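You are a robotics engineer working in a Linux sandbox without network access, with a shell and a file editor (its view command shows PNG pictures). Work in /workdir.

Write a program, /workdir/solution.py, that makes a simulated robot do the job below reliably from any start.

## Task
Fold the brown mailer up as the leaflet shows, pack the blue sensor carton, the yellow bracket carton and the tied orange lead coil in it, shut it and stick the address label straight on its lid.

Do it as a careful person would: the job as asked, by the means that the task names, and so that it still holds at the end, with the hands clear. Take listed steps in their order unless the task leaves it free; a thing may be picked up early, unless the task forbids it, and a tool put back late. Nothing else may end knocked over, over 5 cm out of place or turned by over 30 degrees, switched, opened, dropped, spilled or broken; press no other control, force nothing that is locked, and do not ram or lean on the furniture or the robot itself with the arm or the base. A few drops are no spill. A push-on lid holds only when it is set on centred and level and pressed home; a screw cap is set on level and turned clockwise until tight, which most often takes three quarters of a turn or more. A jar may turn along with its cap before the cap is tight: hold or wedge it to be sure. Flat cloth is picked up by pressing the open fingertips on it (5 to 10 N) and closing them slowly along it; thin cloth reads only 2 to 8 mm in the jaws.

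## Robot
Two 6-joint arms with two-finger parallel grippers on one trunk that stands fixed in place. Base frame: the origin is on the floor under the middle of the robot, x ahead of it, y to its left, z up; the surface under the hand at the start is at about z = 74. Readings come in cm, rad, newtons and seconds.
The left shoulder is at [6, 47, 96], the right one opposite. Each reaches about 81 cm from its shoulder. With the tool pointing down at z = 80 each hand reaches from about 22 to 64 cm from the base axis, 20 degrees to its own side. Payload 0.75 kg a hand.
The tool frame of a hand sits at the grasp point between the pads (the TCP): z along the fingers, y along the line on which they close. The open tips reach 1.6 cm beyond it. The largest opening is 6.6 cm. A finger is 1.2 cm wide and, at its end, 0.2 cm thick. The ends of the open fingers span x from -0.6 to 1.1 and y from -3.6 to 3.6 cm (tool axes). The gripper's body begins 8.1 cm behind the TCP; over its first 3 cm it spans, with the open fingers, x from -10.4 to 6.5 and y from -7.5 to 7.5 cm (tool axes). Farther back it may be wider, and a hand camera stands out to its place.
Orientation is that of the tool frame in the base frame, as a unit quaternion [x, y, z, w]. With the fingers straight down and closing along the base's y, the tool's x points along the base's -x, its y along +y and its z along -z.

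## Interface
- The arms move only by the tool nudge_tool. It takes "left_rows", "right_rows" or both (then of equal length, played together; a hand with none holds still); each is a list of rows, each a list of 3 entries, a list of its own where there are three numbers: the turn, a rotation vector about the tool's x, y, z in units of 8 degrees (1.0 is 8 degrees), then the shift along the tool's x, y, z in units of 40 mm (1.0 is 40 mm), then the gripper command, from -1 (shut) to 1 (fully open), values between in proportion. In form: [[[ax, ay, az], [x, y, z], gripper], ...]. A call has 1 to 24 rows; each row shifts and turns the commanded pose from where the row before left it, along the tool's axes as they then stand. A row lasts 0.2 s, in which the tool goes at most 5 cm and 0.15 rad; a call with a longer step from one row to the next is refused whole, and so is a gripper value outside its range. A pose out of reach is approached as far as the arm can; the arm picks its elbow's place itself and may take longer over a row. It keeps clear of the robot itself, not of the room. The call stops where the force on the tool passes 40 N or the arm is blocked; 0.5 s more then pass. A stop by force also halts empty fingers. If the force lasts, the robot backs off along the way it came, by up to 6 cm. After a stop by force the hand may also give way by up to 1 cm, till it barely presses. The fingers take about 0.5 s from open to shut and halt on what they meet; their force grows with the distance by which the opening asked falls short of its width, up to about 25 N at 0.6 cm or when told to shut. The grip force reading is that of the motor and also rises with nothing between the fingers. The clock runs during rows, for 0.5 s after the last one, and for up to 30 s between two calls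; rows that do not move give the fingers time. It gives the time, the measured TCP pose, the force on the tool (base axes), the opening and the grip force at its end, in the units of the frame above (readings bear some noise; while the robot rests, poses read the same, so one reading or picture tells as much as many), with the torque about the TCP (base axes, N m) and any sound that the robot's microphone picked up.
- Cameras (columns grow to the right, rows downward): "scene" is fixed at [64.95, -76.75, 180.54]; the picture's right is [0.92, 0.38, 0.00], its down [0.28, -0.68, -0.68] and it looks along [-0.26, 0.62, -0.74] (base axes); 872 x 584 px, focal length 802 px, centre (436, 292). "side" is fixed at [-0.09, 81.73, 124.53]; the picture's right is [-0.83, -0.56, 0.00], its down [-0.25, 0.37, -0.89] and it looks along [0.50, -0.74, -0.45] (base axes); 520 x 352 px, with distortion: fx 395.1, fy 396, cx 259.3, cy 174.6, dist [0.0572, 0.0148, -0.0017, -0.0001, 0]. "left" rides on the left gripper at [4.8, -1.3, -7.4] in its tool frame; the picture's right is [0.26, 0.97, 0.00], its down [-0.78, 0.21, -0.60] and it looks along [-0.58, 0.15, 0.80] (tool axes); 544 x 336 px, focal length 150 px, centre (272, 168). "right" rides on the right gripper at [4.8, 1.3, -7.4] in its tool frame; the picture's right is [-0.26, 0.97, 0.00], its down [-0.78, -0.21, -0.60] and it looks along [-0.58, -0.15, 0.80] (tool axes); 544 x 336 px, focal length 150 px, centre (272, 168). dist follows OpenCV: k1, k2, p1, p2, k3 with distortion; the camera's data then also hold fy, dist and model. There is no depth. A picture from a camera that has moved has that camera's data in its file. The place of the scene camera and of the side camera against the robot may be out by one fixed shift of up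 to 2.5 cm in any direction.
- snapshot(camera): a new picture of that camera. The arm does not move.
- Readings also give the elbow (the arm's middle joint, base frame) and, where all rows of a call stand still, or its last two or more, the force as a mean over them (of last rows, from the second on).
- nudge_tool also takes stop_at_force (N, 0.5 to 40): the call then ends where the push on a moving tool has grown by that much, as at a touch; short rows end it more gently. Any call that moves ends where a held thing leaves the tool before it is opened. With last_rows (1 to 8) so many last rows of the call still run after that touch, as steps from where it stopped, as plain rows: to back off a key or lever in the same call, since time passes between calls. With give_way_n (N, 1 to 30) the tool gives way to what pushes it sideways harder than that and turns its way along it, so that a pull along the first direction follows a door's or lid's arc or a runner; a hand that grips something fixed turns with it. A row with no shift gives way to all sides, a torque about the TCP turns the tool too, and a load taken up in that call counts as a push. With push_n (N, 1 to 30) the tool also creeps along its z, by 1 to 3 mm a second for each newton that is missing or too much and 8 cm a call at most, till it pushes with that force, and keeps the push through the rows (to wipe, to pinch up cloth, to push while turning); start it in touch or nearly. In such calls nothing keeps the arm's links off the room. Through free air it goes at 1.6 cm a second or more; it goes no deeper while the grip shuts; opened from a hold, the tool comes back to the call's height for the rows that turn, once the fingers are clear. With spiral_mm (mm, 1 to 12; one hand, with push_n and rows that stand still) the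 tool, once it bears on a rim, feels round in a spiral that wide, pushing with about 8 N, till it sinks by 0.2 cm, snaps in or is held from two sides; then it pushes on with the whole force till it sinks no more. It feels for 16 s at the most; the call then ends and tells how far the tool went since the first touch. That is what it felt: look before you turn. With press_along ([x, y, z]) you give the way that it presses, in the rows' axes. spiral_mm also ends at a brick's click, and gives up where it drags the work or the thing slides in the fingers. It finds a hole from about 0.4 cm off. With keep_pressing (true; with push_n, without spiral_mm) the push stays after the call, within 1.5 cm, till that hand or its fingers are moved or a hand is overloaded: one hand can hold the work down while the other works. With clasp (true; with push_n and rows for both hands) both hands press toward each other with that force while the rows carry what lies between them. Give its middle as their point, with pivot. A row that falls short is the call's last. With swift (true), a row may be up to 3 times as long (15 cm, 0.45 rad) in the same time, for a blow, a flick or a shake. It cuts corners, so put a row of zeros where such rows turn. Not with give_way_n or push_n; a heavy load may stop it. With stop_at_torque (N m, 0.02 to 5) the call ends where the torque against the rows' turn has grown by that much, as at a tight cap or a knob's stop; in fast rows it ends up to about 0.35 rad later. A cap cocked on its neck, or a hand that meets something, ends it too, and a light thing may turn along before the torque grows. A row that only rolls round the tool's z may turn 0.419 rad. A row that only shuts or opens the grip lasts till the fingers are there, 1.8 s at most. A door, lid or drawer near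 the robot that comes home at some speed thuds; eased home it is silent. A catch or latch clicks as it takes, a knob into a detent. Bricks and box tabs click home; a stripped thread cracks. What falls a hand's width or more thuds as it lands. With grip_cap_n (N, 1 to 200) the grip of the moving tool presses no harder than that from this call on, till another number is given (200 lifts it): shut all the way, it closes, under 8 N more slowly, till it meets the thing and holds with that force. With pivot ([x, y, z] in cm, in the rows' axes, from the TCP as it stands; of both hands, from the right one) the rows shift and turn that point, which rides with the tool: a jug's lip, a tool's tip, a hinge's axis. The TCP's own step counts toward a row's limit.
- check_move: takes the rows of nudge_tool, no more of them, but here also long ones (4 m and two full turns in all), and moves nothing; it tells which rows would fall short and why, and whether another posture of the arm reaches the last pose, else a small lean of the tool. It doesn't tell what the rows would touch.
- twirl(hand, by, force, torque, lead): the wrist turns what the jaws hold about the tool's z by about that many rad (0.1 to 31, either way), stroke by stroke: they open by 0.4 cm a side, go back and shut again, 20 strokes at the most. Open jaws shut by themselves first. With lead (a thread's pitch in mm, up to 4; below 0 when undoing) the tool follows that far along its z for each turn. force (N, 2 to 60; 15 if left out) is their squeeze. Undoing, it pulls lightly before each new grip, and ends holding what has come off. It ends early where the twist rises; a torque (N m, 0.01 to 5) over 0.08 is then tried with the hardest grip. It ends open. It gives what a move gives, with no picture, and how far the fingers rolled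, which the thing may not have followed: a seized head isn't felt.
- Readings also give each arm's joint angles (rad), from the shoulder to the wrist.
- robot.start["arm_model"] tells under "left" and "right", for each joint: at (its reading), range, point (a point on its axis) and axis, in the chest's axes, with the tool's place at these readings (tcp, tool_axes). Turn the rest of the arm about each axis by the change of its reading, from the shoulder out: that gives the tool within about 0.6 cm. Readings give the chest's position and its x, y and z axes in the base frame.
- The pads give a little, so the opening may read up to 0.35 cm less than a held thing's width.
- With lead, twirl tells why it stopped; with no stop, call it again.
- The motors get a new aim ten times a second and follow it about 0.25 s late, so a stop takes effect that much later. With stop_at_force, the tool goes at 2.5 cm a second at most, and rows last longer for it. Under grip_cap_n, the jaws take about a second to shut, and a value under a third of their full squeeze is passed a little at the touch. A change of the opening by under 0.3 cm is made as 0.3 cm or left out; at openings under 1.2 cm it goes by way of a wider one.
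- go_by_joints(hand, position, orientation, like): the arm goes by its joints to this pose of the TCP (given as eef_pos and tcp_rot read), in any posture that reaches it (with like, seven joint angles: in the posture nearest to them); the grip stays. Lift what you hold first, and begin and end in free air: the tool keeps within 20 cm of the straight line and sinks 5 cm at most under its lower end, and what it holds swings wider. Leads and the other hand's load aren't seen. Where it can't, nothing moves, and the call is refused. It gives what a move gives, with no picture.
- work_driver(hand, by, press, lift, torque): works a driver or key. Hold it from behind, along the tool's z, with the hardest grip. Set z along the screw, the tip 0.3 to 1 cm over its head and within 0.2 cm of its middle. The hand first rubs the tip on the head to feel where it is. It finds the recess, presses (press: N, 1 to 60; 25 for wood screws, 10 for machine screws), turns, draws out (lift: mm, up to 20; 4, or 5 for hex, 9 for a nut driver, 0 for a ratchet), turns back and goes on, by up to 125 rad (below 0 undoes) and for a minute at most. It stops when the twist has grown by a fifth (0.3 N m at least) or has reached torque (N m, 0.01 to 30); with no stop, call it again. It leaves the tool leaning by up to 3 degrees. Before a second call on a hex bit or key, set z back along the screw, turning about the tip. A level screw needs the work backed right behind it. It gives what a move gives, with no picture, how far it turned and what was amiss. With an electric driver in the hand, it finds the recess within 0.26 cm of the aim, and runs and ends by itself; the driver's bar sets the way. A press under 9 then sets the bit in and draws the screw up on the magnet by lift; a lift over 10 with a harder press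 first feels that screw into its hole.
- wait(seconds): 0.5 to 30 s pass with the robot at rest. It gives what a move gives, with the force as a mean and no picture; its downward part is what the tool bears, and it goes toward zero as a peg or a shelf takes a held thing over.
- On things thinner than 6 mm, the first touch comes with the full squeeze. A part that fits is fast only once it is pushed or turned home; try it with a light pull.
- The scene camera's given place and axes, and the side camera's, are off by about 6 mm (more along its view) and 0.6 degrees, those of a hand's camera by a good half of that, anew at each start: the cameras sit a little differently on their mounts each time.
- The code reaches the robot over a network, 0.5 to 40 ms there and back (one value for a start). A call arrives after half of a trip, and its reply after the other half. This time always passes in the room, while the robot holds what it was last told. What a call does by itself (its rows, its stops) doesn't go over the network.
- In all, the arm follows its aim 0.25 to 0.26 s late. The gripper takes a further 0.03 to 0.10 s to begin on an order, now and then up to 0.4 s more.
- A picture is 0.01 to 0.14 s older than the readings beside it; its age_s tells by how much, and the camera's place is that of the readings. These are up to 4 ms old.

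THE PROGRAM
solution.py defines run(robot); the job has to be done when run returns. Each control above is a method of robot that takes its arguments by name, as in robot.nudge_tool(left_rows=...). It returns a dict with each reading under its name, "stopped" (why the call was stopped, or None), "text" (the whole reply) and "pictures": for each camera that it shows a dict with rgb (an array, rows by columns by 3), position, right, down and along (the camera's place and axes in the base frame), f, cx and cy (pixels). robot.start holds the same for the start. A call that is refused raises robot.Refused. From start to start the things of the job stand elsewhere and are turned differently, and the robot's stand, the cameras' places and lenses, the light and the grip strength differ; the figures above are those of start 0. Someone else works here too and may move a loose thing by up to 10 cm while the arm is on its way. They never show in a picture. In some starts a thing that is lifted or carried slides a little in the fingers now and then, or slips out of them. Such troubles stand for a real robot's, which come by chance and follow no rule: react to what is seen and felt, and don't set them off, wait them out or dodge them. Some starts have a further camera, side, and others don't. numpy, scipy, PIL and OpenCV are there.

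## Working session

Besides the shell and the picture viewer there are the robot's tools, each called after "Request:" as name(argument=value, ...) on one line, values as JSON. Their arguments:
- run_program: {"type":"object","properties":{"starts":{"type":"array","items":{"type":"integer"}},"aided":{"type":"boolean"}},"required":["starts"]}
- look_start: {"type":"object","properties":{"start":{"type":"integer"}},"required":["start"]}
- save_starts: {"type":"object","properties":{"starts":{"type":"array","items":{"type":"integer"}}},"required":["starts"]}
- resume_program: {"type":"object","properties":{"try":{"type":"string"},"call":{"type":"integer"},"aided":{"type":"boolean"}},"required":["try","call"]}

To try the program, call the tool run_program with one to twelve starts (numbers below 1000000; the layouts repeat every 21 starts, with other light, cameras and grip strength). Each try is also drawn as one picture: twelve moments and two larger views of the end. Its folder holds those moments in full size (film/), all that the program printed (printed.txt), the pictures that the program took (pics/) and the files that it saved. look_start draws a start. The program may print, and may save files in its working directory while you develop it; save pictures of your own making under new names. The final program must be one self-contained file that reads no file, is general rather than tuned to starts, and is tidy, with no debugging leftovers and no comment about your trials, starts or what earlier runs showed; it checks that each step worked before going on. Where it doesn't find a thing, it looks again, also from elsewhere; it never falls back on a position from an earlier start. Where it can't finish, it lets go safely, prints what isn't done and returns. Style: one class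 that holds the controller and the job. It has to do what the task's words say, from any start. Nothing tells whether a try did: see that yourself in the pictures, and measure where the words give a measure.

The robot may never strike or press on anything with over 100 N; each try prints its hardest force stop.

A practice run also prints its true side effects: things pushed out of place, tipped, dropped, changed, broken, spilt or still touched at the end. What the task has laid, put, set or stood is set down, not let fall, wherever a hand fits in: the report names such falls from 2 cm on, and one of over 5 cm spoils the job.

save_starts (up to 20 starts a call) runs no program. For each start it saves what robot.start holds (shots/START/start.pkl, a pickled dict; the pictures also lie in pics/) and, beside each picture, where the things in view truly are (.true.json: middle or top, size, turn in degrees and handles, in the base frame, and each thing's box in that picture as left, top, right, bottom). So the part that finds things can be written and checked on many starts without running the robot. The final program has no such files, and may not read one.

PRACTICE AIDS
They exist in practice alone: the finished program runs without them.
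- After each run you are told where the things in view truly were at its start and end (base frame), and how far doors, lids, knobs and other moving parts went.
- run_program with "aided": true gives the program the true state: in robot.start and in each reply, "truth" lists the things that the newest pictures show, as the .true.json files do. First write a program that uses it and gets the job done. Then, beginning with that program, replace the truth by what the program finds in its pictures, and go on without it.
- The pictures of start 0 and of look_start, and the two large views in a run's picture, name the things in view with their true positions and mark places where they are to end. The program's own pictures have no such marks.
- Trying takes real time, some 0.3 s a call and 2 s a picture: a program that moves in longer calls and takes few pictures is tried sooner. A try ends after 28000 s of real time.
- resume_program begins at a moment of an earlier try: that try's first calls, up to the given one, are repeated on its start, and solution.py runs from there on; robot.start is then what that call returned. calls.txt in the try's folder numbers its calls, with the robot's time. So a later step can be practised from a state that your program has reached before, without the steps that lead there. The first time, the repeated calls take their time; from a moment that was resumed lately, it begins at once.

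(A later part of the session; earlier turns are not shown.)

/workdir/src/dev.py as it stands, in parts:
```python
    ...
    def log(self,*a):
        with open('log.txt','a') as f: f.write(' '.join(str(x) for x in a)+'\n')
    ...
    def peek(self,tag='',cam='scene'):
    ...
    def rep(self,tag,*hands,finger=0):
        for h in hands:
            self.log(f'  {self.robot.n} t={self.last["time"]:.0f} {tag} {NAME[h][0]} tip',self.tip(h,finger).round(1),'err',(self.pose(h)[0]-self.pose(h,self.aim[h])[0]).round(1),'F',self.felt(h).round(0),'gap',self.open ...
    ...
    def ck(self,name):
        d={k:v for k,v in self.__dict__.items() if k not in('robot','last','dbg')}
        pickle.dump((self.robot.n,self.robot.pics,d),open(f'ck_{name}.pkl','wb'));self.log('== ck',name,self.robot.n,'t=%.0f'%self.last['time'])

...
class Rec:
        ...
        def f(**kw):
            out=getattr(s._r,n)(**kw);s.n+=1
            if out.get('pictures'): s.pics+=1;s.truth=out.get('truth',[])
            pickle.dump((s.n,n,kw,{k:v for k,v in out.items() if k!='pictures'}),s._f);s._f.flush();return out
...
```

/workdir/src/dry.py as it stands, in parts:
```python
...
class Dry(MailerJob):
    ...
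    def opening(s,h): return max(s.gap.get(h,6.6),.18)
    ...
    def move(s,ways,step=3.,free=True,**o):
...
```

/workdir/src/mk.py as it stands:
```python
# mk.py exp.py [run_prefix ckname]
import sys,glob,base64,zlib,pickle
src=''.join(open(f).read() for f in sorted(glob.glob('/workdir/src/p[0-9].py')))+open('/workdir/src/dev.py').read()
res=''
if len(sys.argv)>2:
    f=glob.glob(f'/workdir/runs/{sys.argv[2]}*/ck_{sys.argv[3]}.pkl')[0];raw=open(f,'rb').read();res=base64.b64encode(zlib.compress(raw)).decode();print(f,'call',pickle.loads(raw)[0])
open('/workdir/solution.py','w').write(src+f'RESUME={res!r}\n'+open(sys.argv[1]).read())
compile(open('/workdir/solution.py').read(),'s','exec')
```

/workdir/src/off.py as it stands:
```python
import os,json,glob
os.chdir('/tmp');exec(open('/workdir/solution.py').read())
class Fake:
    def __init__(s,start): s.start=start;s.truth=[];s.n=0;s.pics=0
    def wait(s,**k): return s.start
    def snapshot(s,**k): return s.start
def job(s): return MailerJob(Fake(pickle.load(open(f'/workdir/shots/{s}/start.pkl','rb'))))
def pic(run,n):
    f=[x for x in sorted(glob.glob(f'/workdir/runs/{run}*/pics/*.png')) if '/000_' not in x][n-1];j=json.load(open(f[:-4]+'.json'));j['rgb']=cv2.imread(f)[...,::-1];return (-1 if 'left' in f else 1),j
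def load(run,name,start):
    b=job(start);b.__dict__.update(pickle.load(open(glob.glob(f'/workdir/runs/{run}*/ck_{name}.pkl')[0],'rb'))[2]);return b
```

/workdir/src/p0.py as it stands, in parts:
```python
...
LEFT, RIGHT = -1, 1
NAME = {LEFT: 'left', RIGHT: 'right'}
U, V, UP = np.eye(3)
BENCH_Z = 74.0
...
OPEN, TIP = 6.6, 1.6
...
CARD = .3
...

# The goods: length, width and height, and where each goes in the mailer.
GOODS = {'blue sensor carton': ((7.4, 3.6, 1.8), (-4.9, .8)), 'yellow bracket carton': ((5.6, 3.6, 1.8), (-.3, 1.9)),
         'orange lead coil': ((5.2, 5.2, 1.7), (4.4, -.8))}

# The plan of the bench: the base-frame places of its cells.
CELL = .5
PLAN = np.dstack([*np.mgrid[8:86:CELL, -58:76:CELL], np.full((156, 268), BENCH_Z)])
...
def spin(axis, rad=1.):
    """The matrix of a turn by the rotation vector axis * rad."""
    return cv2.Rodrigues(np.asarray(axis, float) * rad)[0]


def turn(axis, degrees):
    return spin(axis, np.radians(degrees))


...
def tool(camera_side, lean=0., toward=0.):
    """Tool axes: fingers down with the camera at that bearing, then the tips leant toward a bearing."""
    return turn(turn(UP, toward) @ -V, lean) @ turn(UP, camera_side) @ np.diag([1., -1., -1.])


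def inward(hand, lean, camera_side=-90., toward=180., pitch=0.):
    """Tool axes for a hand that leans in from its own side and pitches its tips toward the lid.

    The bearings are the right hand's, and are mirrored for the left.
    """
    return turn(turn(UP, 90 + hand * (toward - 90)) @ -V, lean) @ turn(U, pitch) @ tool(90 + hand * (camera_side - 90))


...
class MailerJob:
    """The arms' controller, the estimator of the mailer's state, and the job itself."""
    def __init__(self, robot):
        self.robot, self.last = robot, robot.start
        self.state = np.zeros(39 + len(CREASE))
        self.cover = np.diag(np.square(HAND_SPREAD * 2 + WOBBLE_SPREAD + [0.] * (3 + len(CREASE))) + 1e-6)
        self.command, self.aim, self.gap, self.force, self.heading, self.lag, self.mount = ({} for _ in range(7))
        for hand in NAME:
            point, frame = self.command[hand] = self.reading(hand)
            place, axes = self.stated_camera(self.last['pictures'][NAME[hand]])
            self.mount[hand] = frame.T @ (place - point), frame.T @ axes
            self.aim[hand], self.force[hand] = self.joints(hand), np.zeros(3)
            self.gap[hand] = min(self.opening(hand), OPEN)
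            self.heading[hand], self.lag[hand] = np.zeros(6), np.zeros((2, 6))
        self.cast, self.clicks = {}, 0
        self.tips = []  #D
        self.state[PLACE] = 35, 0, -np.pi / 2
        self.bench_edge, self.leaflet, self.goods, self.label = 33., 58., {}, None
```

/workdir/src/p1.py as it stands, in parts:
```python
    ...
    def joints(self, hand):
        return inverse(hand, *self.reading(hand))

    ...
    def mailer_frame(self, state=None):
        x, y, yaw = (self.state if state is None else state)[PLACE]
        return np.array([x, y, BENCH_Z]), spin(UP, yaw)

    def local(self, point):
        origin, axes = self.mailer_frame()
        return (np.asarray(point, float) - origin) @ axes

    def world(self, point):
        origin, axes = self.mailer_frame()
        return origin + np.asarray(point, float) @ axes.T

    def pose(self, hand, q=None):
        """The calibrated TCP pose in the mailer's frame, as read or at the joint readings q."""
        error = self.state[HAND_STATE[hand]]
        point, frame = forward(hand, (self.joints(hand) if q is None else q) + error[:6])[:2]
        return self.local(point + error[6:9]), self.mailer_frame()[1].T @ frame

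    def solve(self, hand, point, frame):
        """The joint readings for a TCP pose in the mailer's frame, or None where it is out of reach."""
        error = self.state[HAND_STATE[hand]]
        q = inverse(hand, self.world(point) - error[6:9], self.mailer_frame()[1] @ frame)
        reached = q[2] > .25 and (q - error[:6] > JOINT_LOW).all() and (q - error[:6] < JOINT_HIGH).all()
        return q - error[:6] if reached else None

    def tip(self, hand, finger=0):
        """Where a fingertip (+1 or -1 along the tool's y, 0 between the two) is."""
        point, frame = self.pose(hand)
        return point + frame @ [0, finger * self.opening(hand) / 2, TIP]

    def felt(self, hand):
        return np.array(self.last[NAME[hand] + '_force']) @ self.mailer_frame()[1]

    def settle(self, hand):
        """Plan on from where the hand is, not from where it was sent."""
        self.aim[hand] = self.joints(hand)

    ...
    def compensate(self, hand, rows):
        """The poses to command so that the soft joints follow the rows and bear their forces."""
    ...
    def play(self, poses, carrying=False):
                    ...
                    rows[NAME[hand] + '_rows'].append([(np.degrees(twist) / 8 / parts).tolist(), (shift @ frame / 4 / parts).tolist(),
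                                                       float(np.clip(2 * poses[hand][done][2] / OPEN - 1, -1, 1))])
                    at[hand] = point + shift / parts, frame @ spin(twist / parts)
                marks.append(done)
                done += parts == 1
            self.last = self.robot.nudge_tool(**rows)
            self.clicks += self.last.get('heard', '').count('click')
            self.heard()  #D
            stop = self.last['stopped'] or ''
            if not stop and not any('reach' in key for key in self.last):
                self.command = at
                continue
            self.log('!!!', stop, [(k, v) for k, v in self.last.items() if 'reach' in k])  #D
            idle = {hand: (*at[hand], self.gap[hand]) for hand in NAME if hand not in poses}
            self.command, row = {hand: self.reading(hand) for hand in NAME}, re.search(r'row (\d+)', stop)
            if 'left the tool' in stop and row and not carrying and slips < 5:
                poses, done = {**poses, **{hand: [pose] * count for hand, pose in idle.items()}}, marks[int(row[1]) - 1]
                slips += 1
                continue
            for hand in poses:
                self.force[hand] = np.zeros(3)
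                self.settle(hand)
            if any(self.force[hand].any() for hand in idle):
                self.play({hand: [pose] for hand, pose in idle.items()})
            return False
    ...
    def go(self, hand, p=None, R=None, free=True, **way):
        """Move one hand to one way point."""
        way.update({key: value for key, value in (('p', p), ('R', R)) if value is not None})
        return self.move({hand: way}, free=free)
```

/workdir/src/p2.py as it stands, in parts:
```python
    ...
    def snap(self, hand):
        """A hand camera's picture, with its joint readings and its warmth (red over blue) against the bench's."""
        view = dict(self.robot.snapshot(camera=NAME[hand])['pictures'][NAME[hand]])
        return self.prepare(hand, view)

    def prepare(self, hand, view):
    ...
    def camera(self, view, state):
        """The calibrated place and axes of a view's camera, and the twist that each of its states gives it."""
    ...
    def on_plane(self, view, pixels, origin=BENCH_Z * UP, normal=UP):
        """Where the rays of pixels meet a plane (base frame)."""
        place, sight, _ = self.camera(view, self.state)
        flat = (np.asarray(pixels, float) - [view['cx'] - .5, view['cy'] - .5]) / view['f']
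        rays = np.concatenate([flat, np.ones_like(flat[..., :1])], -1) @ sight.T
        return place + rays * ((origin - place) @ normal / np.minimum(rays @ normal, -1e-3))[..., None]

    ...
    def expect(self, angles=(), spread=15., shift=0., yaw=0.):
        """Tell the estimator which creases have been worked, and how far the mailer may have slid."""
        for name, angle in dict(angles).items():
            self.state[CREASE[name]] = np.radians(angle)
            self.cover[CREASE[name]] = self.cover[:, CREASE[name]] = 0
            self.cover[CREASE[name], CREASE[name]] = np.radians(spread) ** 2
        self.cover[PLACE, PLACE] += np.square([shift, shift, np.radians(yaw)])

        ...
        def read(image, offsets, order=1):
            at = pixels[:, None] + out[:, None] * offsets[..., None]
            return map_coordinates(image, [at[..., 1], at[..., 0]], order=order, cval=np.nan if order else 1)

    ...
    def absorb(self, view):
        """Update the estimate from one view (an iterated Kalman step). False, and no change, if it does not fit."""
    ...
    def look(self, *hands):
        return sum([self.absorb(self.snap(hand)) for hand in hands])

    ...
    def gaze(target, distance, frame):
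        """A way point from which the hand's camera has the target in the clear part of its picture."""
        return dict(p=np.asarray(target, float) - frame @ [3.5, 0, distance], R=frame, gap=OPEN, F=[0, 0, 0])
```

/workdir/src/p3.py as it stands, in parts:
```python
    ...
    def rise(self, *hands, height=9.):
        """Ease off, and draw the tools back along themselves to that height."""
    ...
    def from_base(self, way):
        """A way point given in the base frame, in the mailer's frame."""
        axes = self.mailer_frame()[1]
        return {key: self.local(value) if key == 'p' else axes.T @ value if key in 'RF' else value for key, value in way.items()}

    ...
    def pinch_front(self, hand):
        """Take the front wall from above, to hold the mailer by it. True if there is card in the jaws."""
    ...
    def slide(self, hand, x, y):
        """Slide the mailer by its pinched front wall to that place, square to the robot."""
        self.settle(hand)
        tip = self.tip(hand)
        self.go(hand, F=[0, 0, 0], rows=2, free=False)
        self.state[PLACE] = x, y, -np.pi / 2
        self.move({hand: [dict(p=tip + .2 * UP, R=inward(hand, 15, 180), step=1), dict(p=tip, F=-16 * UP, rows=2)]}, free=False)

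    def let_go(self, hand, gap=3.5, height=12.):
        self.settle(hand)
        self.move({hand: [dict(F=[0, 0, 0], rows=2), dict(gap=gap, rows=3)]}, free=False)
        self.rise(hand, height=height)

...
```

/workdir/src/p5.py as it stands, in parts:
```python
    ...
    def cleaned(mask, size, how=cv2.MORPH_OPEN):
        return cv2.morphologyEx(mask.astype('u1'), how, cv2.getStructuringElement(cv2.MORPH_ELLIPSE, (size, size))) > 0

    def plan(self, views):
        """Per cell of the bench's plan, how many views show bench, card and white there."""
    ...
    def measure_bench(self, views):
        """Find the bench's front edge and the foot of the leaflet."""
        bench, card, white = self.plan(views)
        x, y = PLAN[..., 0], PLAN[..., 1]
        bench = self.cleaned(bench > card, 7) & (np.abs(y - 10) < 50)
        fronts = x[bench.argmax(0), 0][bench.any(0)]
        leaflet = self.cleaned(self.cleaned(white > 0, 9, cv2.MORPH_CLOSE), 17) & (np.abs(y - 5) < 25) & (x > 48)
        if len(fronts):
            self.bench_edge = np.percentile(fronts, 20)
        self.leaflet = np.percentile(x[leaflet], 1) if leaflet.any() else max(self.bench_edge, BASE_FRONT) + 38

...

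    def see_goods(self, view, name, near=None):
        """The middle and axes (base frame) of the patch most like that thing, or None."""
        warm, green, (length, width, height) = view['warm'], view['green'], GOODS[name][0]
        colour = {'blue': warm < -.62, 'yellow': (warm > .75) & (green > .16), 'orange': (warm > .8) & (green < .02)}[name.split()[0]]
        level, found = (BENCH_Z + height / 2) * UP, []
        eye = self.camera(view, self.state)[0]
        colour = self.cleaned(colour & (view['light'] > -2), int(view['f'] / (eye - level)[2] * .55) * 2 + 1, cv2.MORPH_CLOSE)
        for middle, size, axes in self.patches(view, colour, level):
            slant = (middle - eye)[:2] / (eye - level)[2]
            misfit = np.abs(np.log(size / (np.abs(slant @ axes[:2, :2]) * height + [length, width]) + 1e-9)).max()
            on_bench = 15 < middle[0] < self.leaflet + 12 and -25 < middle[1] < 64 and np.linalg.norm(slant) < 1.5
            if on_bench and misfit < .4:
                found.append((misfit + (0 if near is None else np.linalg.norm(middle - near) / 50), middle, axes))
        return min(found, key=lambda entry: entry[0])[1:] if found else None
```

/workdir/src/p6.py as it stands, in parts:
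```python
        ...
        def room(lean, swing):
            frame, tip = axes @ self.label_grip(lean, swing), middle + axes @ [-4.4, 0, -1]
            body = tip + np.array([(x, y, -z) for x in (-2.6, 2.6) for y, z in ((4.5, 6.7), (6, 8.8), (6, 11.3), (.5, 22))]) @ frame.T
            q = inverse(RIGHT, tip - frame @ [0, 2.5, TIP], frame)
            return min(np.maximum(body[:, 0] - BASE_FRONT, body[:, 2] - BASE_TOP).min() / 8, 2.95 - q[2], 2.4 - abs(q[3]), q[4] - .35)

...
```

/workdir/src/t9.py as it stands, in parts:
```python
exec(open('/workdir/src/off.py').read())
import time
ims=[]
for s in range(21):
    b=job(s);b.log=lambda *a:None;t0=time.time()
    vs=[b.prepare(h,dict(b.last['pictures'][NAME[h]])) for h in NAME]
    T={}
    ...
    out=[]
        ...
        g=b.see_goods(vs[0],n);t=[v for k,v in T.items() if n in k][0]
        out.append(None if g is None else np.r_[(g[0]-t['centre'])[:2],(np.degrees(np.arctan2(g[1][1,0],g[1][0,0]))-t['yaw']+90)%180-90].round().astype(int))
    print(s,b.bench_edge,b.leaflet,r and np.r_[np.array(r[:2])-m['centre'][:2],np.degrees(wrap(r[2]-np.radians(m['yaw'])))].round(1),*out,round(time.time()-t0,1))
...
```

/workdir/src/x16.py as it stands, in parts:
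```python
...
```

```bash
cd /workdir/src; python3 - <<'EOF'
import re
s=open('p1.py').read()
old=s[s.index("            stop = self.last['stopped'] or ''"):s.index("            idle = {hand")]
new='''            stop = self.last['stopped']
            short = [hand for hand in poses if any(key.startswith(NAME[hand] + ' hand out of reach') for key in self.last)]
            if stop or short: self.log('!!!', stop, [(k, v) for k, v in self.last.items() if 'reach' in k])  #D
            if not stop:
                self.command = at
                for hand in short:
                    self.command[hand] = self.compensate(hand, [(self.joints(hand), 0, self.force[hand])])[0][0][:2]
                continue
'''
s=s.replace(old,new)
open('p1.py','w').write(s)

s=open('p5.py').read()
s=s[:s.index('    def see_goods')]
s=s.replace("leaflet = self.cleaned(self.cleaned(white > 0, 9","leaflet = self.cleaned(self.cleaned(white > bench, 9").replace("        bench = self.cleaned(bench > card, 7) & (np.abs(y - 10) < 50)\n        fronts = x[bench.argmax(0), 0][bench.any(0)]","        top = self.cleaned(bench > card, 7) & (np.abs(y - 10) < 50)\n        fronts = x[top.argmax(0), 0][top.any(0)]")
s+='''    def see_goods(self, view, name):
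        """The middle and axes (base frame, length along y) of the patch most like that thing, or None."""
        warm, green, (length, width, height) = view['warm'], view['green'], GOODS[name][0]
        colour = {'blue': warm < -.53, 'yellow': (warm > .5) & (green > .05 + .19 * warm), 'orange': (warm > .5) & (green < -.04)}[name.split()[0]]
        colour, level = colour & (view['light'] > -1.4), (BENCH_Z + height / 2) * UP
        eye, found = self.camera(view, self.state)[0], []
        count, patches = cv2.connectedComponents(cv2.dilate(colour.astype('u1'), np.ones((int(1.3 * view['f'] / (eye - level)[2]),) * 2)))
        rays, bearings = np.radians(np.arange(0, 360, 10)), np.radians(np.arange(0, 180, 2))
        ways, off = np.c_[np.cos(rays), np.sin(rays)], rays - bearings[:, None]
        shape = (width * np.abs(np.cos(off)) + length * np.abs(np.sin(off))) / 2 if length > width else 0 * off + width / 2
        for patch in range(1, count):
            pixels = np.argwhere(colour & (patches == patch))[:, ::-1]
            if len(pixels) < 20:
                continue
            extent = (self.on_plane(view, pixels, level)[:, :2] @ ways.T).max(0)
            middle = 2 * extent @ ways / len(ways)
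            slant = (middle - eye[:2]) / (eye - level)[2]
            rest = extent - ways @ middle - np.abs(ways @ slant) * height / 2 - shape
            misfit = rest.std(1) + np.abs(rest.mean(1)) / 2
            x, y = middle
            if 12 < x < self.leaflet + (14 if y > 18 else 0) and -25 < y < 70 and np.linalg.norm(slant) < 1.4 and misfit.min() < .55:
                found.append((misfit.min(), level + [x, y, 0], spin(UP, bearings[misfit.argmin()])))
        self.fits = sorted(round(f[0], 2) for f in found)  #D
        return min(found, key=lambda entry: entry[0])[1:] if found else None
'''
open('p5.py','w').write(s)
s=open('t9.py').read()
s=s.replace("-t['yaw']+90)%180-90].round().astype(int))","-t['yaw'])%180-90].round().astype(int));out.append(b.fits)")
open('t9.py','w').write(s)
EOF
python3 mk.py x16.py; python3 t9.py | sed 's/np.float64//g'
```

```text
0 21.0 62.0 [ 0.2  0.8 -2. ] None [] None [] None [] 0.2
1 19.5 64.5 [-0.6  2.9  0. ] [ 0  3 -2] [(0.14)] None [] [-1  2 85] [(0.35)] 0.2
2 17.5 64.0 [-0.9  1.5 -1. ] None [] None [] None [] 0.2
3 21.5 63.0 [-0.2  0.1  3. ] None [] None [] [ -1   0 -71] [(0.4)] 0.2
4 19.5 65.5 [ 1.3 -3.2  0. ] [ 1  1 -4] [(0.16)] None [] [ 1  1 43] [(0.33)] 0.2
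5 26.5 71.5 [ 2.2 -1.3 -4. ] None [] None [] [-1 -2 16] [(0.5)] 0.2
6 19.0 68.0 [1.3 0.3 1. ] [ 0 -1  3] [(0.2)] None [] [  0  -1 -86] [(0.22)] 0.2
7 22.5 68.295 [ 1.3 -1.8 -1. ] None [] None [] [ 0 -1  1] [(0.28)] 0.2
8 27.5 71.5 [ 0.3 -1.2 -3. ] [ 2  3 -2] [(0.09)] None [] None [] 0.2
9 21.5 64.0 [ 0.7 -3.   2. ] None [] None [] [ -1  -2 -82] [(0.26)] 0.2
10 20.0 65.5 [-1.4  0.3 -2. ] None [] None [] [ -2  -2 -25] [(0.36)] 0.2
11 22.0 73.245 [ 2.4 -0.3  4. ] [-2  0  9] [(0.36)] None [] [  0  -1 -46] [(0.15)] 0.2
12 27.0 76.0 [ 0.   1.9 -1. ] [ 1  2 -3] [(0.08)] None [] None [] 0.2
13 17.5 63.0 [-0.3 -0.7 -1. ] None [] None [] None [] 0.2
14 18.4 68.5 [ 0.5 -2.6  7. ] None [] None [] [ -2  -2 -33] [(0.31)] 0.2
15 18.5 59.0 [-1.   4.7 -3. ] [-1  0 -3] [(0.07)] None [] [ 0  0 74] [(0.43)] 0.2
16 21.5 71.0 [-0.4  1.1  0. ] [ -1   0 -10] [(0.48)] None [] None [] 0.2
17 22.5 67.385 [ 0.1 -0.2  2. ] None [] None [] [ 0  1 37] [(0.42)] 0.2
18 20.0 67.0 [ 0.2  1.8 -4. ] [ 1 -1  2] [(0.24)] None [] [ 0  0 -1] [(0.34)] 0.2
19 28.0 73.35 [ 0.3 -0.3 -1. ] None [] None [] [ 1  0 39] [(0.42)] 0.2
20 22.8 65.5 [0.7 1.3 3. ] [0 1 3] [(0.15)] None [] [ 0  2 22] [(0.5)] 0.2
```

```bash
cd /workdir/src; cat > t12.py <<'EOF'
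exec(open('/workdir/src/t10.py').read().split("if __name__")[0])
ims=[]
for s in (1,2,6,12,17,20):
    b=job(s);v=b.prepare(LEFT,dict(b.last['pictures']['left']));w,g=v['warm'],v['green']
    im=v['rgb'][...,::-1].copy()//2
    im[w<-.53]=255,0,0;im[(w>.5)&(g>.05+.19*w)]=0,255,255;im[(w>.5)&(g<-.04)]=0,0,255
    ims.append(cv2.resize(im[:220,130:430],None,fx=1.5,fy=1.5,interpolation=cv2.INTER_NEAREST))
cv2.imwrite('/workdir/v/s.png',np.vstack([np.hstack(ims[i:i+3]) for i in (0,3)]))
EOF
python3 t12.py; grep -n "GOODS" p0.py
```

```text
74:GOODS = {'blue sensor carton': ((7.4, 3.6, 1.8), (-4.9, .8)), 'yellow bracket carton': ((5.6, 3.6, 1.8), (-.3, 1.9)),
```

View /workdir/v/s.png

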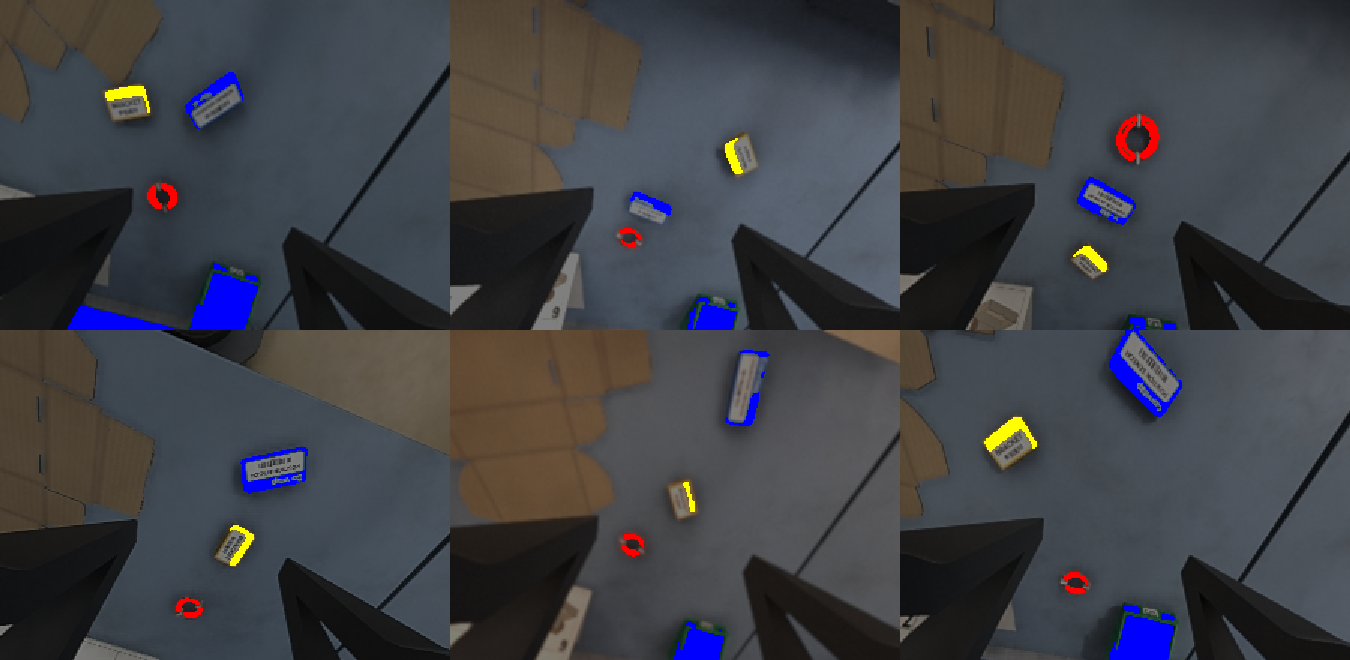

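```bash
cd /workdir/src; python3 - <<'EOF'
s=open('p5.py').read()
s=s[:s.index('    def see_goods')]
s+='''    def see_goods(self, view, name):
        """The middle and axes (base frame, length along y) of the patch most like that thing, or None."""
        warm, green, light, (length, width, height) = view['warm'], view['green'], view['light'], GOODS[name][0]
        colour = {'blue': (warm < -.52) & (np.abs(green) < .12), 'yellow': (warm > .35) & (green > .06 + .18 * warm),
                  'orange': (warm > .25) & (green < -.07)}[name.split()[0]] & (light > -1.4)
        level = (BENCH_Z + height / 2) * UP
        eye, found = self.camera(view, self.state)[0], []
        scale = view['f'] / (eye - level)[2]
        apart = cv2.distanceTransform((~colour).astype('u1'), cv2.DIST_L2, 3) / scale
        rays, bearings = np.radians(np.arange(0, 360, 10)), np.radians(np.arange(0, 180, 2))
        ways, off = np.c_[np.cos(rays), np.sin(rays)], rays - bearings[:, None]
        shape = (width * np.abs(np.cos(off)) + length * np.abs(np.sin(off))) / 2 if length > width else 0 * off + width / 2
        for mask in (colour, colour | (apart < 3) & (light > .12), colour | (apart < 3) & (light > .28)):
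            count, patches = cv2.connectedComponents(cv2.dilate(mask.astype('u1'), np.ones((1 + int(.8 * scale),) * 2)))
            for patch in np.flatnonzero(np.bincount(patches[colour], minlength=count) > 10):
                extent = (self.on_plane(view, np.argwhere(mask & (patches == patch))[:, ::-1], level)[:, :2] @ ways.T).max(0)
                x, y = middle = 2 * extent @ ways / len(ways)
                slant = (middle - eye[:2]) / (eye - level)[2]
                rest = extent + .5 / scale - ways @ middle - np.abs(ways @ slant) * height / 2 - shape
                misfit = rest.std(1) + np.abs(rest.mean(1)) / 2
                if 12 < x < self.leaflet + 14 * (y > 18) and -25 < y < 70 and np.linalg.norm(slant) < 1.4 and misfit.min() < .55:
                    found.append((misfit.min(), level + [x, y, 0], spin(UP, bearings[misfit.argmin()])))
        self.fits = sorted(round(float(f[0]), 2) for f in found)[:1]  #D
        return min(found, key=lambda entry: entry[0])[1:] if found else None
'''
open('p5.py','w').write(s)
EOF
python3 mk.py x16.py; python3 t9.py | sed 's/np.float64//g'
```

```text
0 21.0 62.0 [ 0.2  0.8 -2. ] [ 4  1 -5] [0.26] [ 4 -1 -7] [0.36] [  2  -2 -15] [0.37] 0.3
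1 19.5 64.5 [-0.6  2.9  0. ] [ 0  3 -2] [0.13] [-1  3 -3] [0.23] [-1  2 85] [0.18] 0.2
2 17.5 64.0 [-0.9  1.5 -1. ] [-2  1  2] [0.36] [-2  1 -1] [0.3] [-2  1 29] [0.37] 0.2
3 21.5 63.0 [-0.2  0.1  3. ] [ 0  0 -3] [0.27] [0 1 3] [0.54] [ -1   0 -71] [0.27] 0.2
4 19.5 65.5 [ 1.3 -3.2  0. ] [ 1  1 -4] [0.09] None [] [ 1  1 43] [0.16] 0.2
5 26.5 71.5 [ 2.2 -1.3 -4. ] None [] [-1 -2  4] [0.26] [-1 -2 16] [0.38] 0.2
6 19.0 68.0 [1.3 0.3 1. ] [ 0 -1  3] [0.12] [0 0 3] [0.35] [  0  -1 -86] [0.1] 0.2
7 22.5 68.295 [ 1.3 -1.8 -1. ] [ 0 -2  1] [0.4] [ 0 -1 -2] [0.2] [ 0 -1  1] [0.09] 0.3
8 27.5 71.5 [ 0.3 -1.2 -3. ] [ 2  2 -2] [0.12] [ 1  2 -2] [0.18] [ 2  0 23] [0.41] 0.3
9 21.5 64.0 [ 0.7 -3.   2. ] None [] [ 0 -2  0] [0.39] [ -1  -2 -82] [0.16] 0.2
10 20.0 65.5 [-1.4  0.3 -2. ] [-2 -3  2] [0.44] [-1 -2  4] [0.54] [ -2  -2 -25] [0.14] 0.2
11 22.0 73.245 [ 2.4 -0.3  4. ] [-2  0  9] [0.31] [-1 -1  2] [0.27] [  0  -1 -46] [0.06] 0.2
12 27.0 76.0 [ 0.   1.9 -1. ] [ 1  2 -3] [0.09] [ 1  1 -3] [0.24] [  1   0 -25] [0.45] 0.2
13 17.5 63.0 [-0.3 -0.7 -1. ] None [] [-1  0 -3] [0.29] [ 0  1 87] [0.45] 0.3
14 18.4 68.5 [ 0.5 -2.6  7. ] [-3 -2 13] [0.53] None [] [ -2  -2 -33] [0.17] 0.3
15 18.5 59.0 [-1.   4.7 -3. ] [-1  0 -3] [0.13] None [] [ 0  0 74] [0.21] 0.3
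16 21.5 71.0 [-0.4  1.1  0. ] [ 0  0 -2] [0.19] [0 0 2] [0.32] None [] 0.2
17 22.5 67.385 [ 0.1 -0.2  2. ] [0 1 0] [0.1] [0 1 1] [0.26] [ 0  1 37] [0.2] 0.2
18 20.0 67.0 [ 0.2  1.8 -4. ] [ 1 -1  2] [0.17] [ 1 -2  5] [0.09] [ 0  0 -1] [0.22] 0.2
19 28.0 73.35 [ 0.3 -0.3 -1. ] [1 0 1] [0.39] None [] [ 1  0 39] [0.24] 0.3
20 22.8 65.5 [0.7 1.3 3. ] [0 1 3] [0.12] [0 1 4] [0.22] [ 0  2 22] [0.37] 0.3
```

```bash
cd /workdir/src; python3 - <<'EOF'
s=open('p0.py').read()
a=s.index('# The goods:');b=s.index('# The plan of')
s=s[:a]+'''# The goods, in the order of packing: their size; where the jaws take them, across, and how wide these are
# before and after; their place in the mailer, and the tool's lean there. The left hand turns over FREE.
GOODS = {'orange lead coil': ((5.2, 5.2, 1.7), (-2.1, 3.2, 2.2), (4.8, .3, 0)),
         'blue sensor carton': ((7.4, 3.6, 1.8), (0, OPEN, 4.4), (-5, .5, -12)),
         'yellow bracket carton': ((5.6, 3.6, 1.8), (0, OPEN, 4.3), (-.45, .6, 0))}
FREE = np.array([38., 42., BENCH_Z])

'''+s[b:]
s=s.replace("self.goods, self.label = 33., 58., {}, None","self.goods, self.label, self.views = 33., 58., {}, None, []")
open('p0.py','w').write(s)
EOF
cat > p7.py <<'EOF'

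    # ------------------------------------------------------------------ goods

    def find_goods(self, *names):
        """Look over the bench from one place after another until these things are found."""
        missing = list(names)
        for x, y in ((47, 37), (56, 32), (36, 40), (46, 54), (42, 16), (36, -4)):
            self.rise(LEFT, height=10)
            self.move({LEFT: [dict(p=self.tip(LEFT) * [1, 1, 0] + 24 * UP), self.from_base(self.gaze([x, y, BENCH_Z], 26, tool(160, 12, -20)))]}, step=4)
            self.views.append(self.snap(LEFT))
            seen = {name: self.see_goods(self.views[-1], name) for name in missing}
            self.goods.update({name: pose for name, pose in seen.items() if pose})
            missing = [name for name in missing if not seen[name]]
            self.told(*names)  #D
            if not missing:
                return
        raise RuntimeError(f'the {missing[0]} is nowhere to be seen')

    def choose_grip(self, name, any_grip):
        """How best to take a thing: its own axes, and the tool's in them. None if it is out of reach."""
        (middle, axes), (length, width, _), options = self.goods[name], GOODS[name][0], []
        attitudes = [(14, 0)] + [(pitch, lean) for lean in (0, -12, 12, -22, 22) for pitch in (0, 28, -14, -28)] * any_grip
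        for bearing in range(0, 360, 180 if length > width else 20):
            for pitch, lean in attitudes:
                own, grip = axes @ turn(UP, bearing), inward(LEFT, lean, 90, pitch=pitch)
                frame = own @ grip
                postures = [self.solve(LEFT, self.local(middle + up * UP - TIP * frame[:, 2]), self.mailer_frame()[1].T @ frame) for up in (0, 9)]
                if all(q is not None and q[2] > .45 and q[4] > .3 and abs(q[5]) < 2.65 for q in postures):
                    options.append((np.linalg.norm(middle - 14 * frame[:, 0] - FREE) + abs(pitch - 14) / 4 + abs(lean), own, grip))
        return min(options, key=lambda option: option[0])[1:] if options else None

    def ferry(self, p, frame, height, carrying=False):
        """Take the left hand across the bench to above p (base frame), turning it where there is room."""
        start, end, level = self.world(self.tip(LEFT)), np.array(p, float), BENCH_Z + height
        ways = [dict(p=start), dict(p=start + .6 * (FREE - start)), dict(p=end + .5 * (FREE - end), R=frame), dict(p=end)]
        for way in ways:
            way['p'][2] = level
        return self.move({LEFT: [self.from_base(way) for way in ways]}, step=2.5, carrying=carrying)

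    def pick(self, name, any_grip):
        """Take a thing after a close look at it. The tool's axes in its own, or None if the jaws are empty."""
        across, gap, _ = GOODS[name][1]
        for attempt in range(3):
            choice, expected = self.choose_grip(name, any_grip), self.goods[name][0]
            if not choice:
                return None
            frame = choice[0] @ choice[1]
            self.ferry(expected + across * choice[0][:, 0], frame, 9)
            self.move({LEFT: dict(p=self.tip(LEFT) * [1, 1, 0] + 5 * UP, gap=OPEN, step=1)})
            seen = self.see_goods(self.snap(LEFT), name)
            if not seen:
                return None
            self.goods[name], choice = seen, (self.aligned(name, seen[1], choice[0]), choice[1])
            self.told(name)  #D
            if np.linalg.norm(seen[0] - expected) < 3 and (choice[0] @ choice[1])[:, 0] @ frame[:, 0] > .95:
                break
        spot = (seen[0] + across * choice[0][:, 0]) * [1, 1, 0] + BENCH_Z * UP
        self.move({LEFT: self.from_base(dict(p=spot + 3 * UP, R=choice[0] @ choice[1], gap=gap, step=.7))})
        miss = (self.local(spot) - self.tip(LEFT)) * [1, 1, 0]
        self.go(LEFT, self.local(spot) + miss / 2 + .45 * UP, step=.7)
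        self.move({LEFT: [dict(gap=0, rows=5), dict(rows=2)]}, free=False)
        self.rep('gripped', LEFT)  #D
        if self.opening(LEFT) > .4:
            return choice[1]
        self.let_go(LEFT, gap, 9)
        return None

    @staticmethod
    def aligned(name, axes, like):
        """Of the axes that describe a thing equally well, those nearest to the given ones."""
        length, width, _ = GOODS[name][0]
        return like if length == width else axes @ turn(UP, 180 * (axes[:, 0] @ like[:, 0] < 0))

    def deliver(self, name, p, frame, height):
        """Carry the gripped thing at that height, and set it down with the fingertips at p (base frame)."""
        width = self.opening(LEFT)
        self.settle(LEFT)
        if self.ferry(p, frame, height, True) and self.opening(LEFT) > width / 3:
            self.move({LEFT: [dict(p=self.local(p) + 2 * UP, step=1.5), dict(p=self.local(p), step=.5), dict(rows=1)]}, free=False, carrying=True)
        elif self.opening(LEFT) > .3:
            self.go(LEFT, self.tip(LEFT) * [1, 1, 0] + self.local(p)[2] * UP, step=.7, free=False)
        self.rep('set down', LEFT)  #D
        self.let_go(LEFT, GOODS[name][1][2], 8)
        self.move({LEFT: dict(gap=OPEN)})
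        view = self.snap(LEFT)
        seen = self.see_goods(view, name)
        if seen:
            self.goods[name] = seen
            self.told(name)  #D
        else:
            self.find_goods(name)
        return view

    def park(self, name):
        """Move a thing to a clear spot on the left of the bench."""
        bench, card, white = self.plan(self.views)
        clear = cv2.distanceTransform(self.cleaned(bench > card + white, 7, cv2.MORPH_CLOSE).astype('u1'), cv2.DIST_L2, 3) * CELL
        for other, (middle, _) in self.goods.items():
            clear = np.minimum(clear, np.linalg.norm(PLAN - middle, axis=2) - 4 + 99 * (other == name))
        x, y = PLAN[..., 0], PLAN[..., 1]
        merit = 10 * np.minimum(clear, 6.5) - np.abs(x - self.goods[name][0][0]) / 4 - y - 99 * ((y < 48) | (y > 66) | (np.abs(x - 44) > 11))
        spot, own = PLAN.reshape(-1, 3)[merit.argmax()], turn(UP, -20)
        grip = self.pick(name, True)
        if grip is None:
            self.find_goods(name)
        else:
            self.deliver(name, spot + GOODS[name][1][0] * own[:, 0] + .5 * UP, own @ grip, 3.6)

    def in_mailer(self, name):
        return (np.abs(self.local(self.goods[name][0])[:2]) < (7, 4)).all()

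    def pack(self, name):
        """Put a thing in its place in the mailer."""
        u, v, lean = GOODS[name][2]
        for _ in range(5):
            if not self.choose_grip(name, False):
                self.park(name)
            elif self.pick(name, False) is None:
                self.find_goods(name)
            else:
                frame = self.mailer_frame()[1] @ inward(LEFT, lean, 90, pitch=14)
                self.absorb(self.deliver(name, self.world([u + GOODS[name][1][0], v, CARD + .5 - lean / 40]), frame, 8.5))
            if self.in_mailer(name):
                return
        raise RuntimeError(f'the {name} did not get into the mailer')
EOF
cat >> dev.py <<'EOF'
def told(b,*names):
    for n in names:
        t=[t for t in b.robot.truth if n in t['name']]
        if n in b.goods:
            m,a=b.goods[n];b.log('  goods',b.robot.n,'pic',b.robot.pics,n[:6],m[:2].round(1),getattr(b,'fits',''),*(('err',(m-t[0]['centre'])[:2].round(1),round((np.degrees(np.arctan2(a[1,0],a[0,0]))-t[0]['yaw'])%180-90),'z',t[0]['centre'][2],'tilt',t[0]['tilt'],'loc',b.local(t[0]['centre'])[:2].round(1)) if t else ()))
def lab(b,tag='',cams=()):
    for c in cams: b.robot.snapshot(camera=c)
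    t=[t for t in b.robot.truth if t['name']=='address label']
    b.log(' ',b.robot.n,'label',tag,[[v for k,v in x.items() if k not in('name','box','size')] for x in t],'F',b.felt(RIGHT).round(),'gap',b.opening(RIGHT),'err',(b.pose(RIGHT)[0]-b.pose(RIGHT,b.aim[RIGHT])[0]).round(1))
MailerJob.told=told;MailerJob.lab=lab
EOF
cat > x17.py <<'EOF'
def experiment(b):
    b.goods={};b.views=[];b.leaflet=65;b.bench_edge=22
    assert b.pinch_front(LEFT);b.slide(LEFT,39,3);b.let_go(LEFT);b.expect(shift=.7,yaw=3)
    b.move({k:b.gaze([k*9,-4,2],15,inward(k,40)) for k in NAME});b.look(*NAME)
    b.find_goods(*GOODS);b.ck('found')
    b.park('yellow bracket carton');b.peek()
    for n in GOODS: b.pack(n);b.peek()
    b.ck('packed')
EOF
python3 mk.py x17.py 056 right; ls ../runs | grep 056
```

```text
/workdir/runs/056_start20/ck_right.pkl call 210
056_start20
```

Request:
resume_program(try="056_start20", call=210, aided=true)

```text
start 20: the program ran to its end; ended at 490 s after 66 calls; force stops 0; side effects: none; picture: runs/067_start20/film.png
truly, at the start (base frame, cm): brown mailer middle [31.3, 0.2, 74.1], turned -87.0 degrees; blue sensor carton middle [35.0, 38.4, 74.9], turned -115.0 degrees; brown mailer inside top [31.7, 0.3, 74.3], turned -87.0 degrees; yellow bracket carton middle [44.7, 23.5, 74.9], turned 130.0 degrees; tied orange lead coil middle [64.7, 34.0, 74.8], turned -112.0 degrees; address label middle [27.2, -33.1, 81.5], turned -118.0 degrees; brown mailer back wall middle [39.8, 0.7, 74.1], turned to -0.0 degrees (shut 90.0, open 0.0); brown mailer right back ear middle [40.3, -10.8, 74.1], turned to 0.0 degrees (shut 90.0, open 0.0); brown mailer right outer wall middle [32.0, -12.0, 74.1], turned to -0.0 degrees (shut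 90.0, open 0.0); brown mailer right wall top middle [32.2, -15.2, 74.1], turned to 0.0 degrees (shut 90.0, open 0.0); brown mailer front wall middle [22.8, -0.2, 74.1], turned to 0.0 degrees (shut 90.0, open 0.0); brown mailer right front ear middle [23.5, -11.7, 74.1], turned to -0.0 degrees (shut 90.0, open 0.0); brown mailer lid middle [48.2, 1.2, 74.1], turned to -0.0 degrees (shut 90.0, open 0.0); brown mailer right inner wall middle [32.3, -18.4, 74.1], turned to 0.0 degrees (shut 90.0, open 0.0); brown mailer right lid wing middle [48.9, -9.1, 74.1], turned to 0.0 degrees (shut 90.0, open 0.0); brown mailer left back ear middle [39.0, 12.2, 74.1], turned to 0.0 degrees (shut 90.0, open 0.0)
truly, at the end (base frame, cm): brown mailer middle [39.1, 3.7, 74.1], turned -89.0 degrees; blue sensor carton middle [35.0, 38.4, 74.9], turned -115.0 degrees; brown mailer inside top [39.5, 3.8, 74.3], turned -89.0 degrees; yellow bracket carton middle [51.4, 47.9, 74.9], turned -109.0 degrees; tied orange lead coil middle [39.4, 0.5, 75.1], turned -126.0 degrees; address label middle [27.2, -33.1, 81.5], turned -118.0 degrees; brown mailer right lid wing middle [45.0, -6.5, 85.5], turned to 0.0 degrees (shut 90.0, open 0.0); brown mailer right wall top middle [39.2, -5.3, 80.0], turned to 80.5 degrees (shut 90.0, open 0.0); brown mailer tuck flap middle [45.0, 3.8, 93.5], turned to -0.0 degrees (shut 90.0, open 0.0); brown mailer right outer wall middle [39.2, -5.6, 77.1], turned to 89.6 degrees (shut 90.0, open 0.0); brown mailer right inner wall middle [39.2, -4.9, 77.2], turned to 98.7 degrees (shut 90.0, open 0.0); brown mailer right front ear middle [36.0, -5.3, 76.9], turned to 89.5 degrees (shut 90.0, open 0.0); brown mailer right back ear middle [42.4, -5.2, 76.9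], turned to 89.5 degrees (shut 90.0, open 0.0); brown mailer lid middle [44.9, 3.8, 85.4], turned to -0.1 degrees (shut 90.0, open 0.0); label feeder middle [31.0, -35.1, 77.7], turned -118.0 degrees; brown mailer front wall middle [33.5, 3.7, 77.0], turned to 89.9 degrees (shut 90.0, open 0.0)
truly, parts that move: brown mailer back wall turns from 90 (shut) to 0 (open) degrees: -0 at the start, -0 to 143.4 on the way, 89.4 at the end; brown mailer right back ear turns from 90 (shut) to 0 (open) degrees: 0 at the start, -16.3 to 152.1 on the way, 89.5 at the end; brown mailer right outer wall turns from 90 (shut) to 0 (open) degrees: -0 at the start, -10.8 to 90.4 on the way, 89.6 at the end; brown mailer right wall top turns from 90 (shut) to 0 (open) degrees: 0 at the start, -0.1 to 99.2 on the way, 80.5 at the end; brown mailer front wall turns from 90 (shut) to 0 (open) degrees: 0 at the start, 0 to 90.2 on the way, 89.9 at the end; brown mailer right front ear turns from 90 (shut) to 0 (open) degrees: -0 at the start, -36.6 to 148.2 on the way, 89.5 at the end; brown mailer lid turns from 90 (shut) to 0 (open) degrees: -0 at the start, -0.1 to -0 on the way, -0.1 at the end; brown mailer right inner wall turns from 90 (shut) to 0 (open) degrees: 0 at the start, 0 to 109.6 on the way, 98.7 at the end
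```

```bash
cd /workdir; ./L
```

```text
/workdir/runs/067_start20
  213 t=392 front pinch l tip [-4.8 -5.7  3.1] err [-0.  -0.  -0.1] F [-2.  0. 12.] gap 0.18 33.4
 look pic56 l ok 417 0.50 [ 39.1   3.4 -89.8] err [-0.1 -0.1 -0.8] front=90 back=89 fearL=90(90) bearL=90(90) outerL=89(90) ridgeL=82(79) innerL=97(100) fearR=90 bearR=90
 look pic57 r ok 401 0.50 [ 39.2   3.4 -89.5] err [ 0.  -0.1 -0.5] front=90 back=89 fearL=90(90) bearL=90(90) outerL=89(90) ridgeL=82(79) innerL=97(100) fearR=90 bearR=90
  goods 223 pic 58 orange [65.6 33.9] [0.17] err [ 0.9 -0.1] 22 z 74.8 tilt 0 loc [-30.4  25.7]
  goods 223 pic 58 yellow [52.2 22.8] [0.17] err [ 0.7 -0.3] -3 z 74.9 tilt 0 loc [-19.6  12.4]
  goods 226 pic 59 orange [65.6 33.9] [] err [ 0.9 -0.1] 22 z 74.8 tilt 0 loc [-30.4  25.7]
  goods 226 pic 59 yellow [52.2 22.8] [] err [ 0.7 -0.3] -3 z 74.9 tilt 0 loc [-19.6  12.4]
  goods 229 pic 60 orange [65.6 33.9] [0.13] err [ 0.9 -0.1] 22 z 74.8 tilt 0 loc [-30.4  25.7]
  goods 229 pic 60 blue s [35.7 38.2] [0.13] err [ 0.7 -0.2] 1 z 74.9 tilt 0 loc [-35.1  -4. ]
  goods 229 pic 60 yellow [52.2 22.8] [0.13] err [ 0.7 -0.3] -3 z 74.9 tilt 0 loc [-19.6  12.4]
== ck found 229 t=412
  goods 233 pic 61 yellow [51.8 22.6] [0.09] err [ 0.3 -0.5] -1 z 74.9 tilt 0 loc [-19.6  12.4]
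  236 t=426 gripped l tip [-18.9  13.    0.6] err [0.1 0.3 0.1] F [-2. -2.  1.] gap 3.48 32.6
  239 t=438 set down l tip [-44.2  13.1   0.6] err [ 0.3 -0.   0.1] F [0. 0. 3.] gap 3.48 33.0
  goods 243 pic 62 yellow [52.1 47.6] [0.06] err [ 0.7 -0.3] 1 z 74.9 tilt 0 loc [-44.4  12.5]
 #244 pic63  TRUE [39.2, 3.5] -89.0  front=90 fearR=90 bearR=90 outerR=90 ridgeR=80 innerR=99
  goods 247 pic 64 orange [65.1 33.6] [0.12] err [ 0.4 -0.4] 22 z 74.8 tilt 0 loc [-30.4  25.7]
  250 t=453 gripped l tip [-31.8  25.5   0.2] err [ 0.4 -0.3 -0.3] F [1. 5. 0.] gap 1.25 30.9
  253 t=463 set down l tip [2.2 0.5 0.6] err [-0.5  0.1 -0.2] F [-1. -0.  5.] gap 1.22 31.2
  goods 261 pic 66 orange [65.1 33.6] [] err [25.7 33.1] 36 z 75.1 tilt 0 loc [2.9 0.1]
  goods 264 pic 67 orange [65.1 33.6] [] err [25.7 33.1] 36 z 75.1 tilt 0 loc [2.9 0.1]
  goods 267 pic 68 orange [65.1 33.6] [] err [25.7 33.1] 36 z 75.1 tilt 0 loc [2.9 0.1]
  goods 270 pic 69 orange [65.1 33.6] [] err [25.7 33.1] 36 z 75.1 tilt 0 loc [2.9 0.1]
  goods 273 pic 70 orange [65.1 33.6] [] err [25.7 33.1] 36 z 75.1 tilt 0 loc [2.9 0.1]
  goods 276 pic 71 orange [65.1 33.6] [] err [25.7 33.1] 36 z 75.1 tilt 0 loc [2.9 0.1]
EXC File "solution.py", line 1351, in experiment File "solution.py", line 1265, in pack File "solution.py", line 1234, in deliver File "solution.py", line 1160, in find_g
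end t=490 calls 276
```

```bash
cd /workdir; ls runs/067_start20/pics | head -40 | tr '\n' ' '; python3 sheet.py last left 3 .8 - -15 -3
```

```text
244_scene.json 244_scene.png 253_left.json 253_left.png 254_right.json 254_right.png 258_left.json 258_left.png 261_left.json 261_left.png 264_left.json 264_left.png 268_left.json 268_left.png 279_left.json 279_left.png 280_scene.json 280_scene.png 283_left.json 283_left.png 294_left.json 294_left.png 298_left.json 298_left.png 301_left.json 301_left.png 304_left.json 304_left.png 307_left.json 307_left.png 310_left.json 310_left.png 313_left.json 313_left.png /workdir/runs/067_start20 11
```

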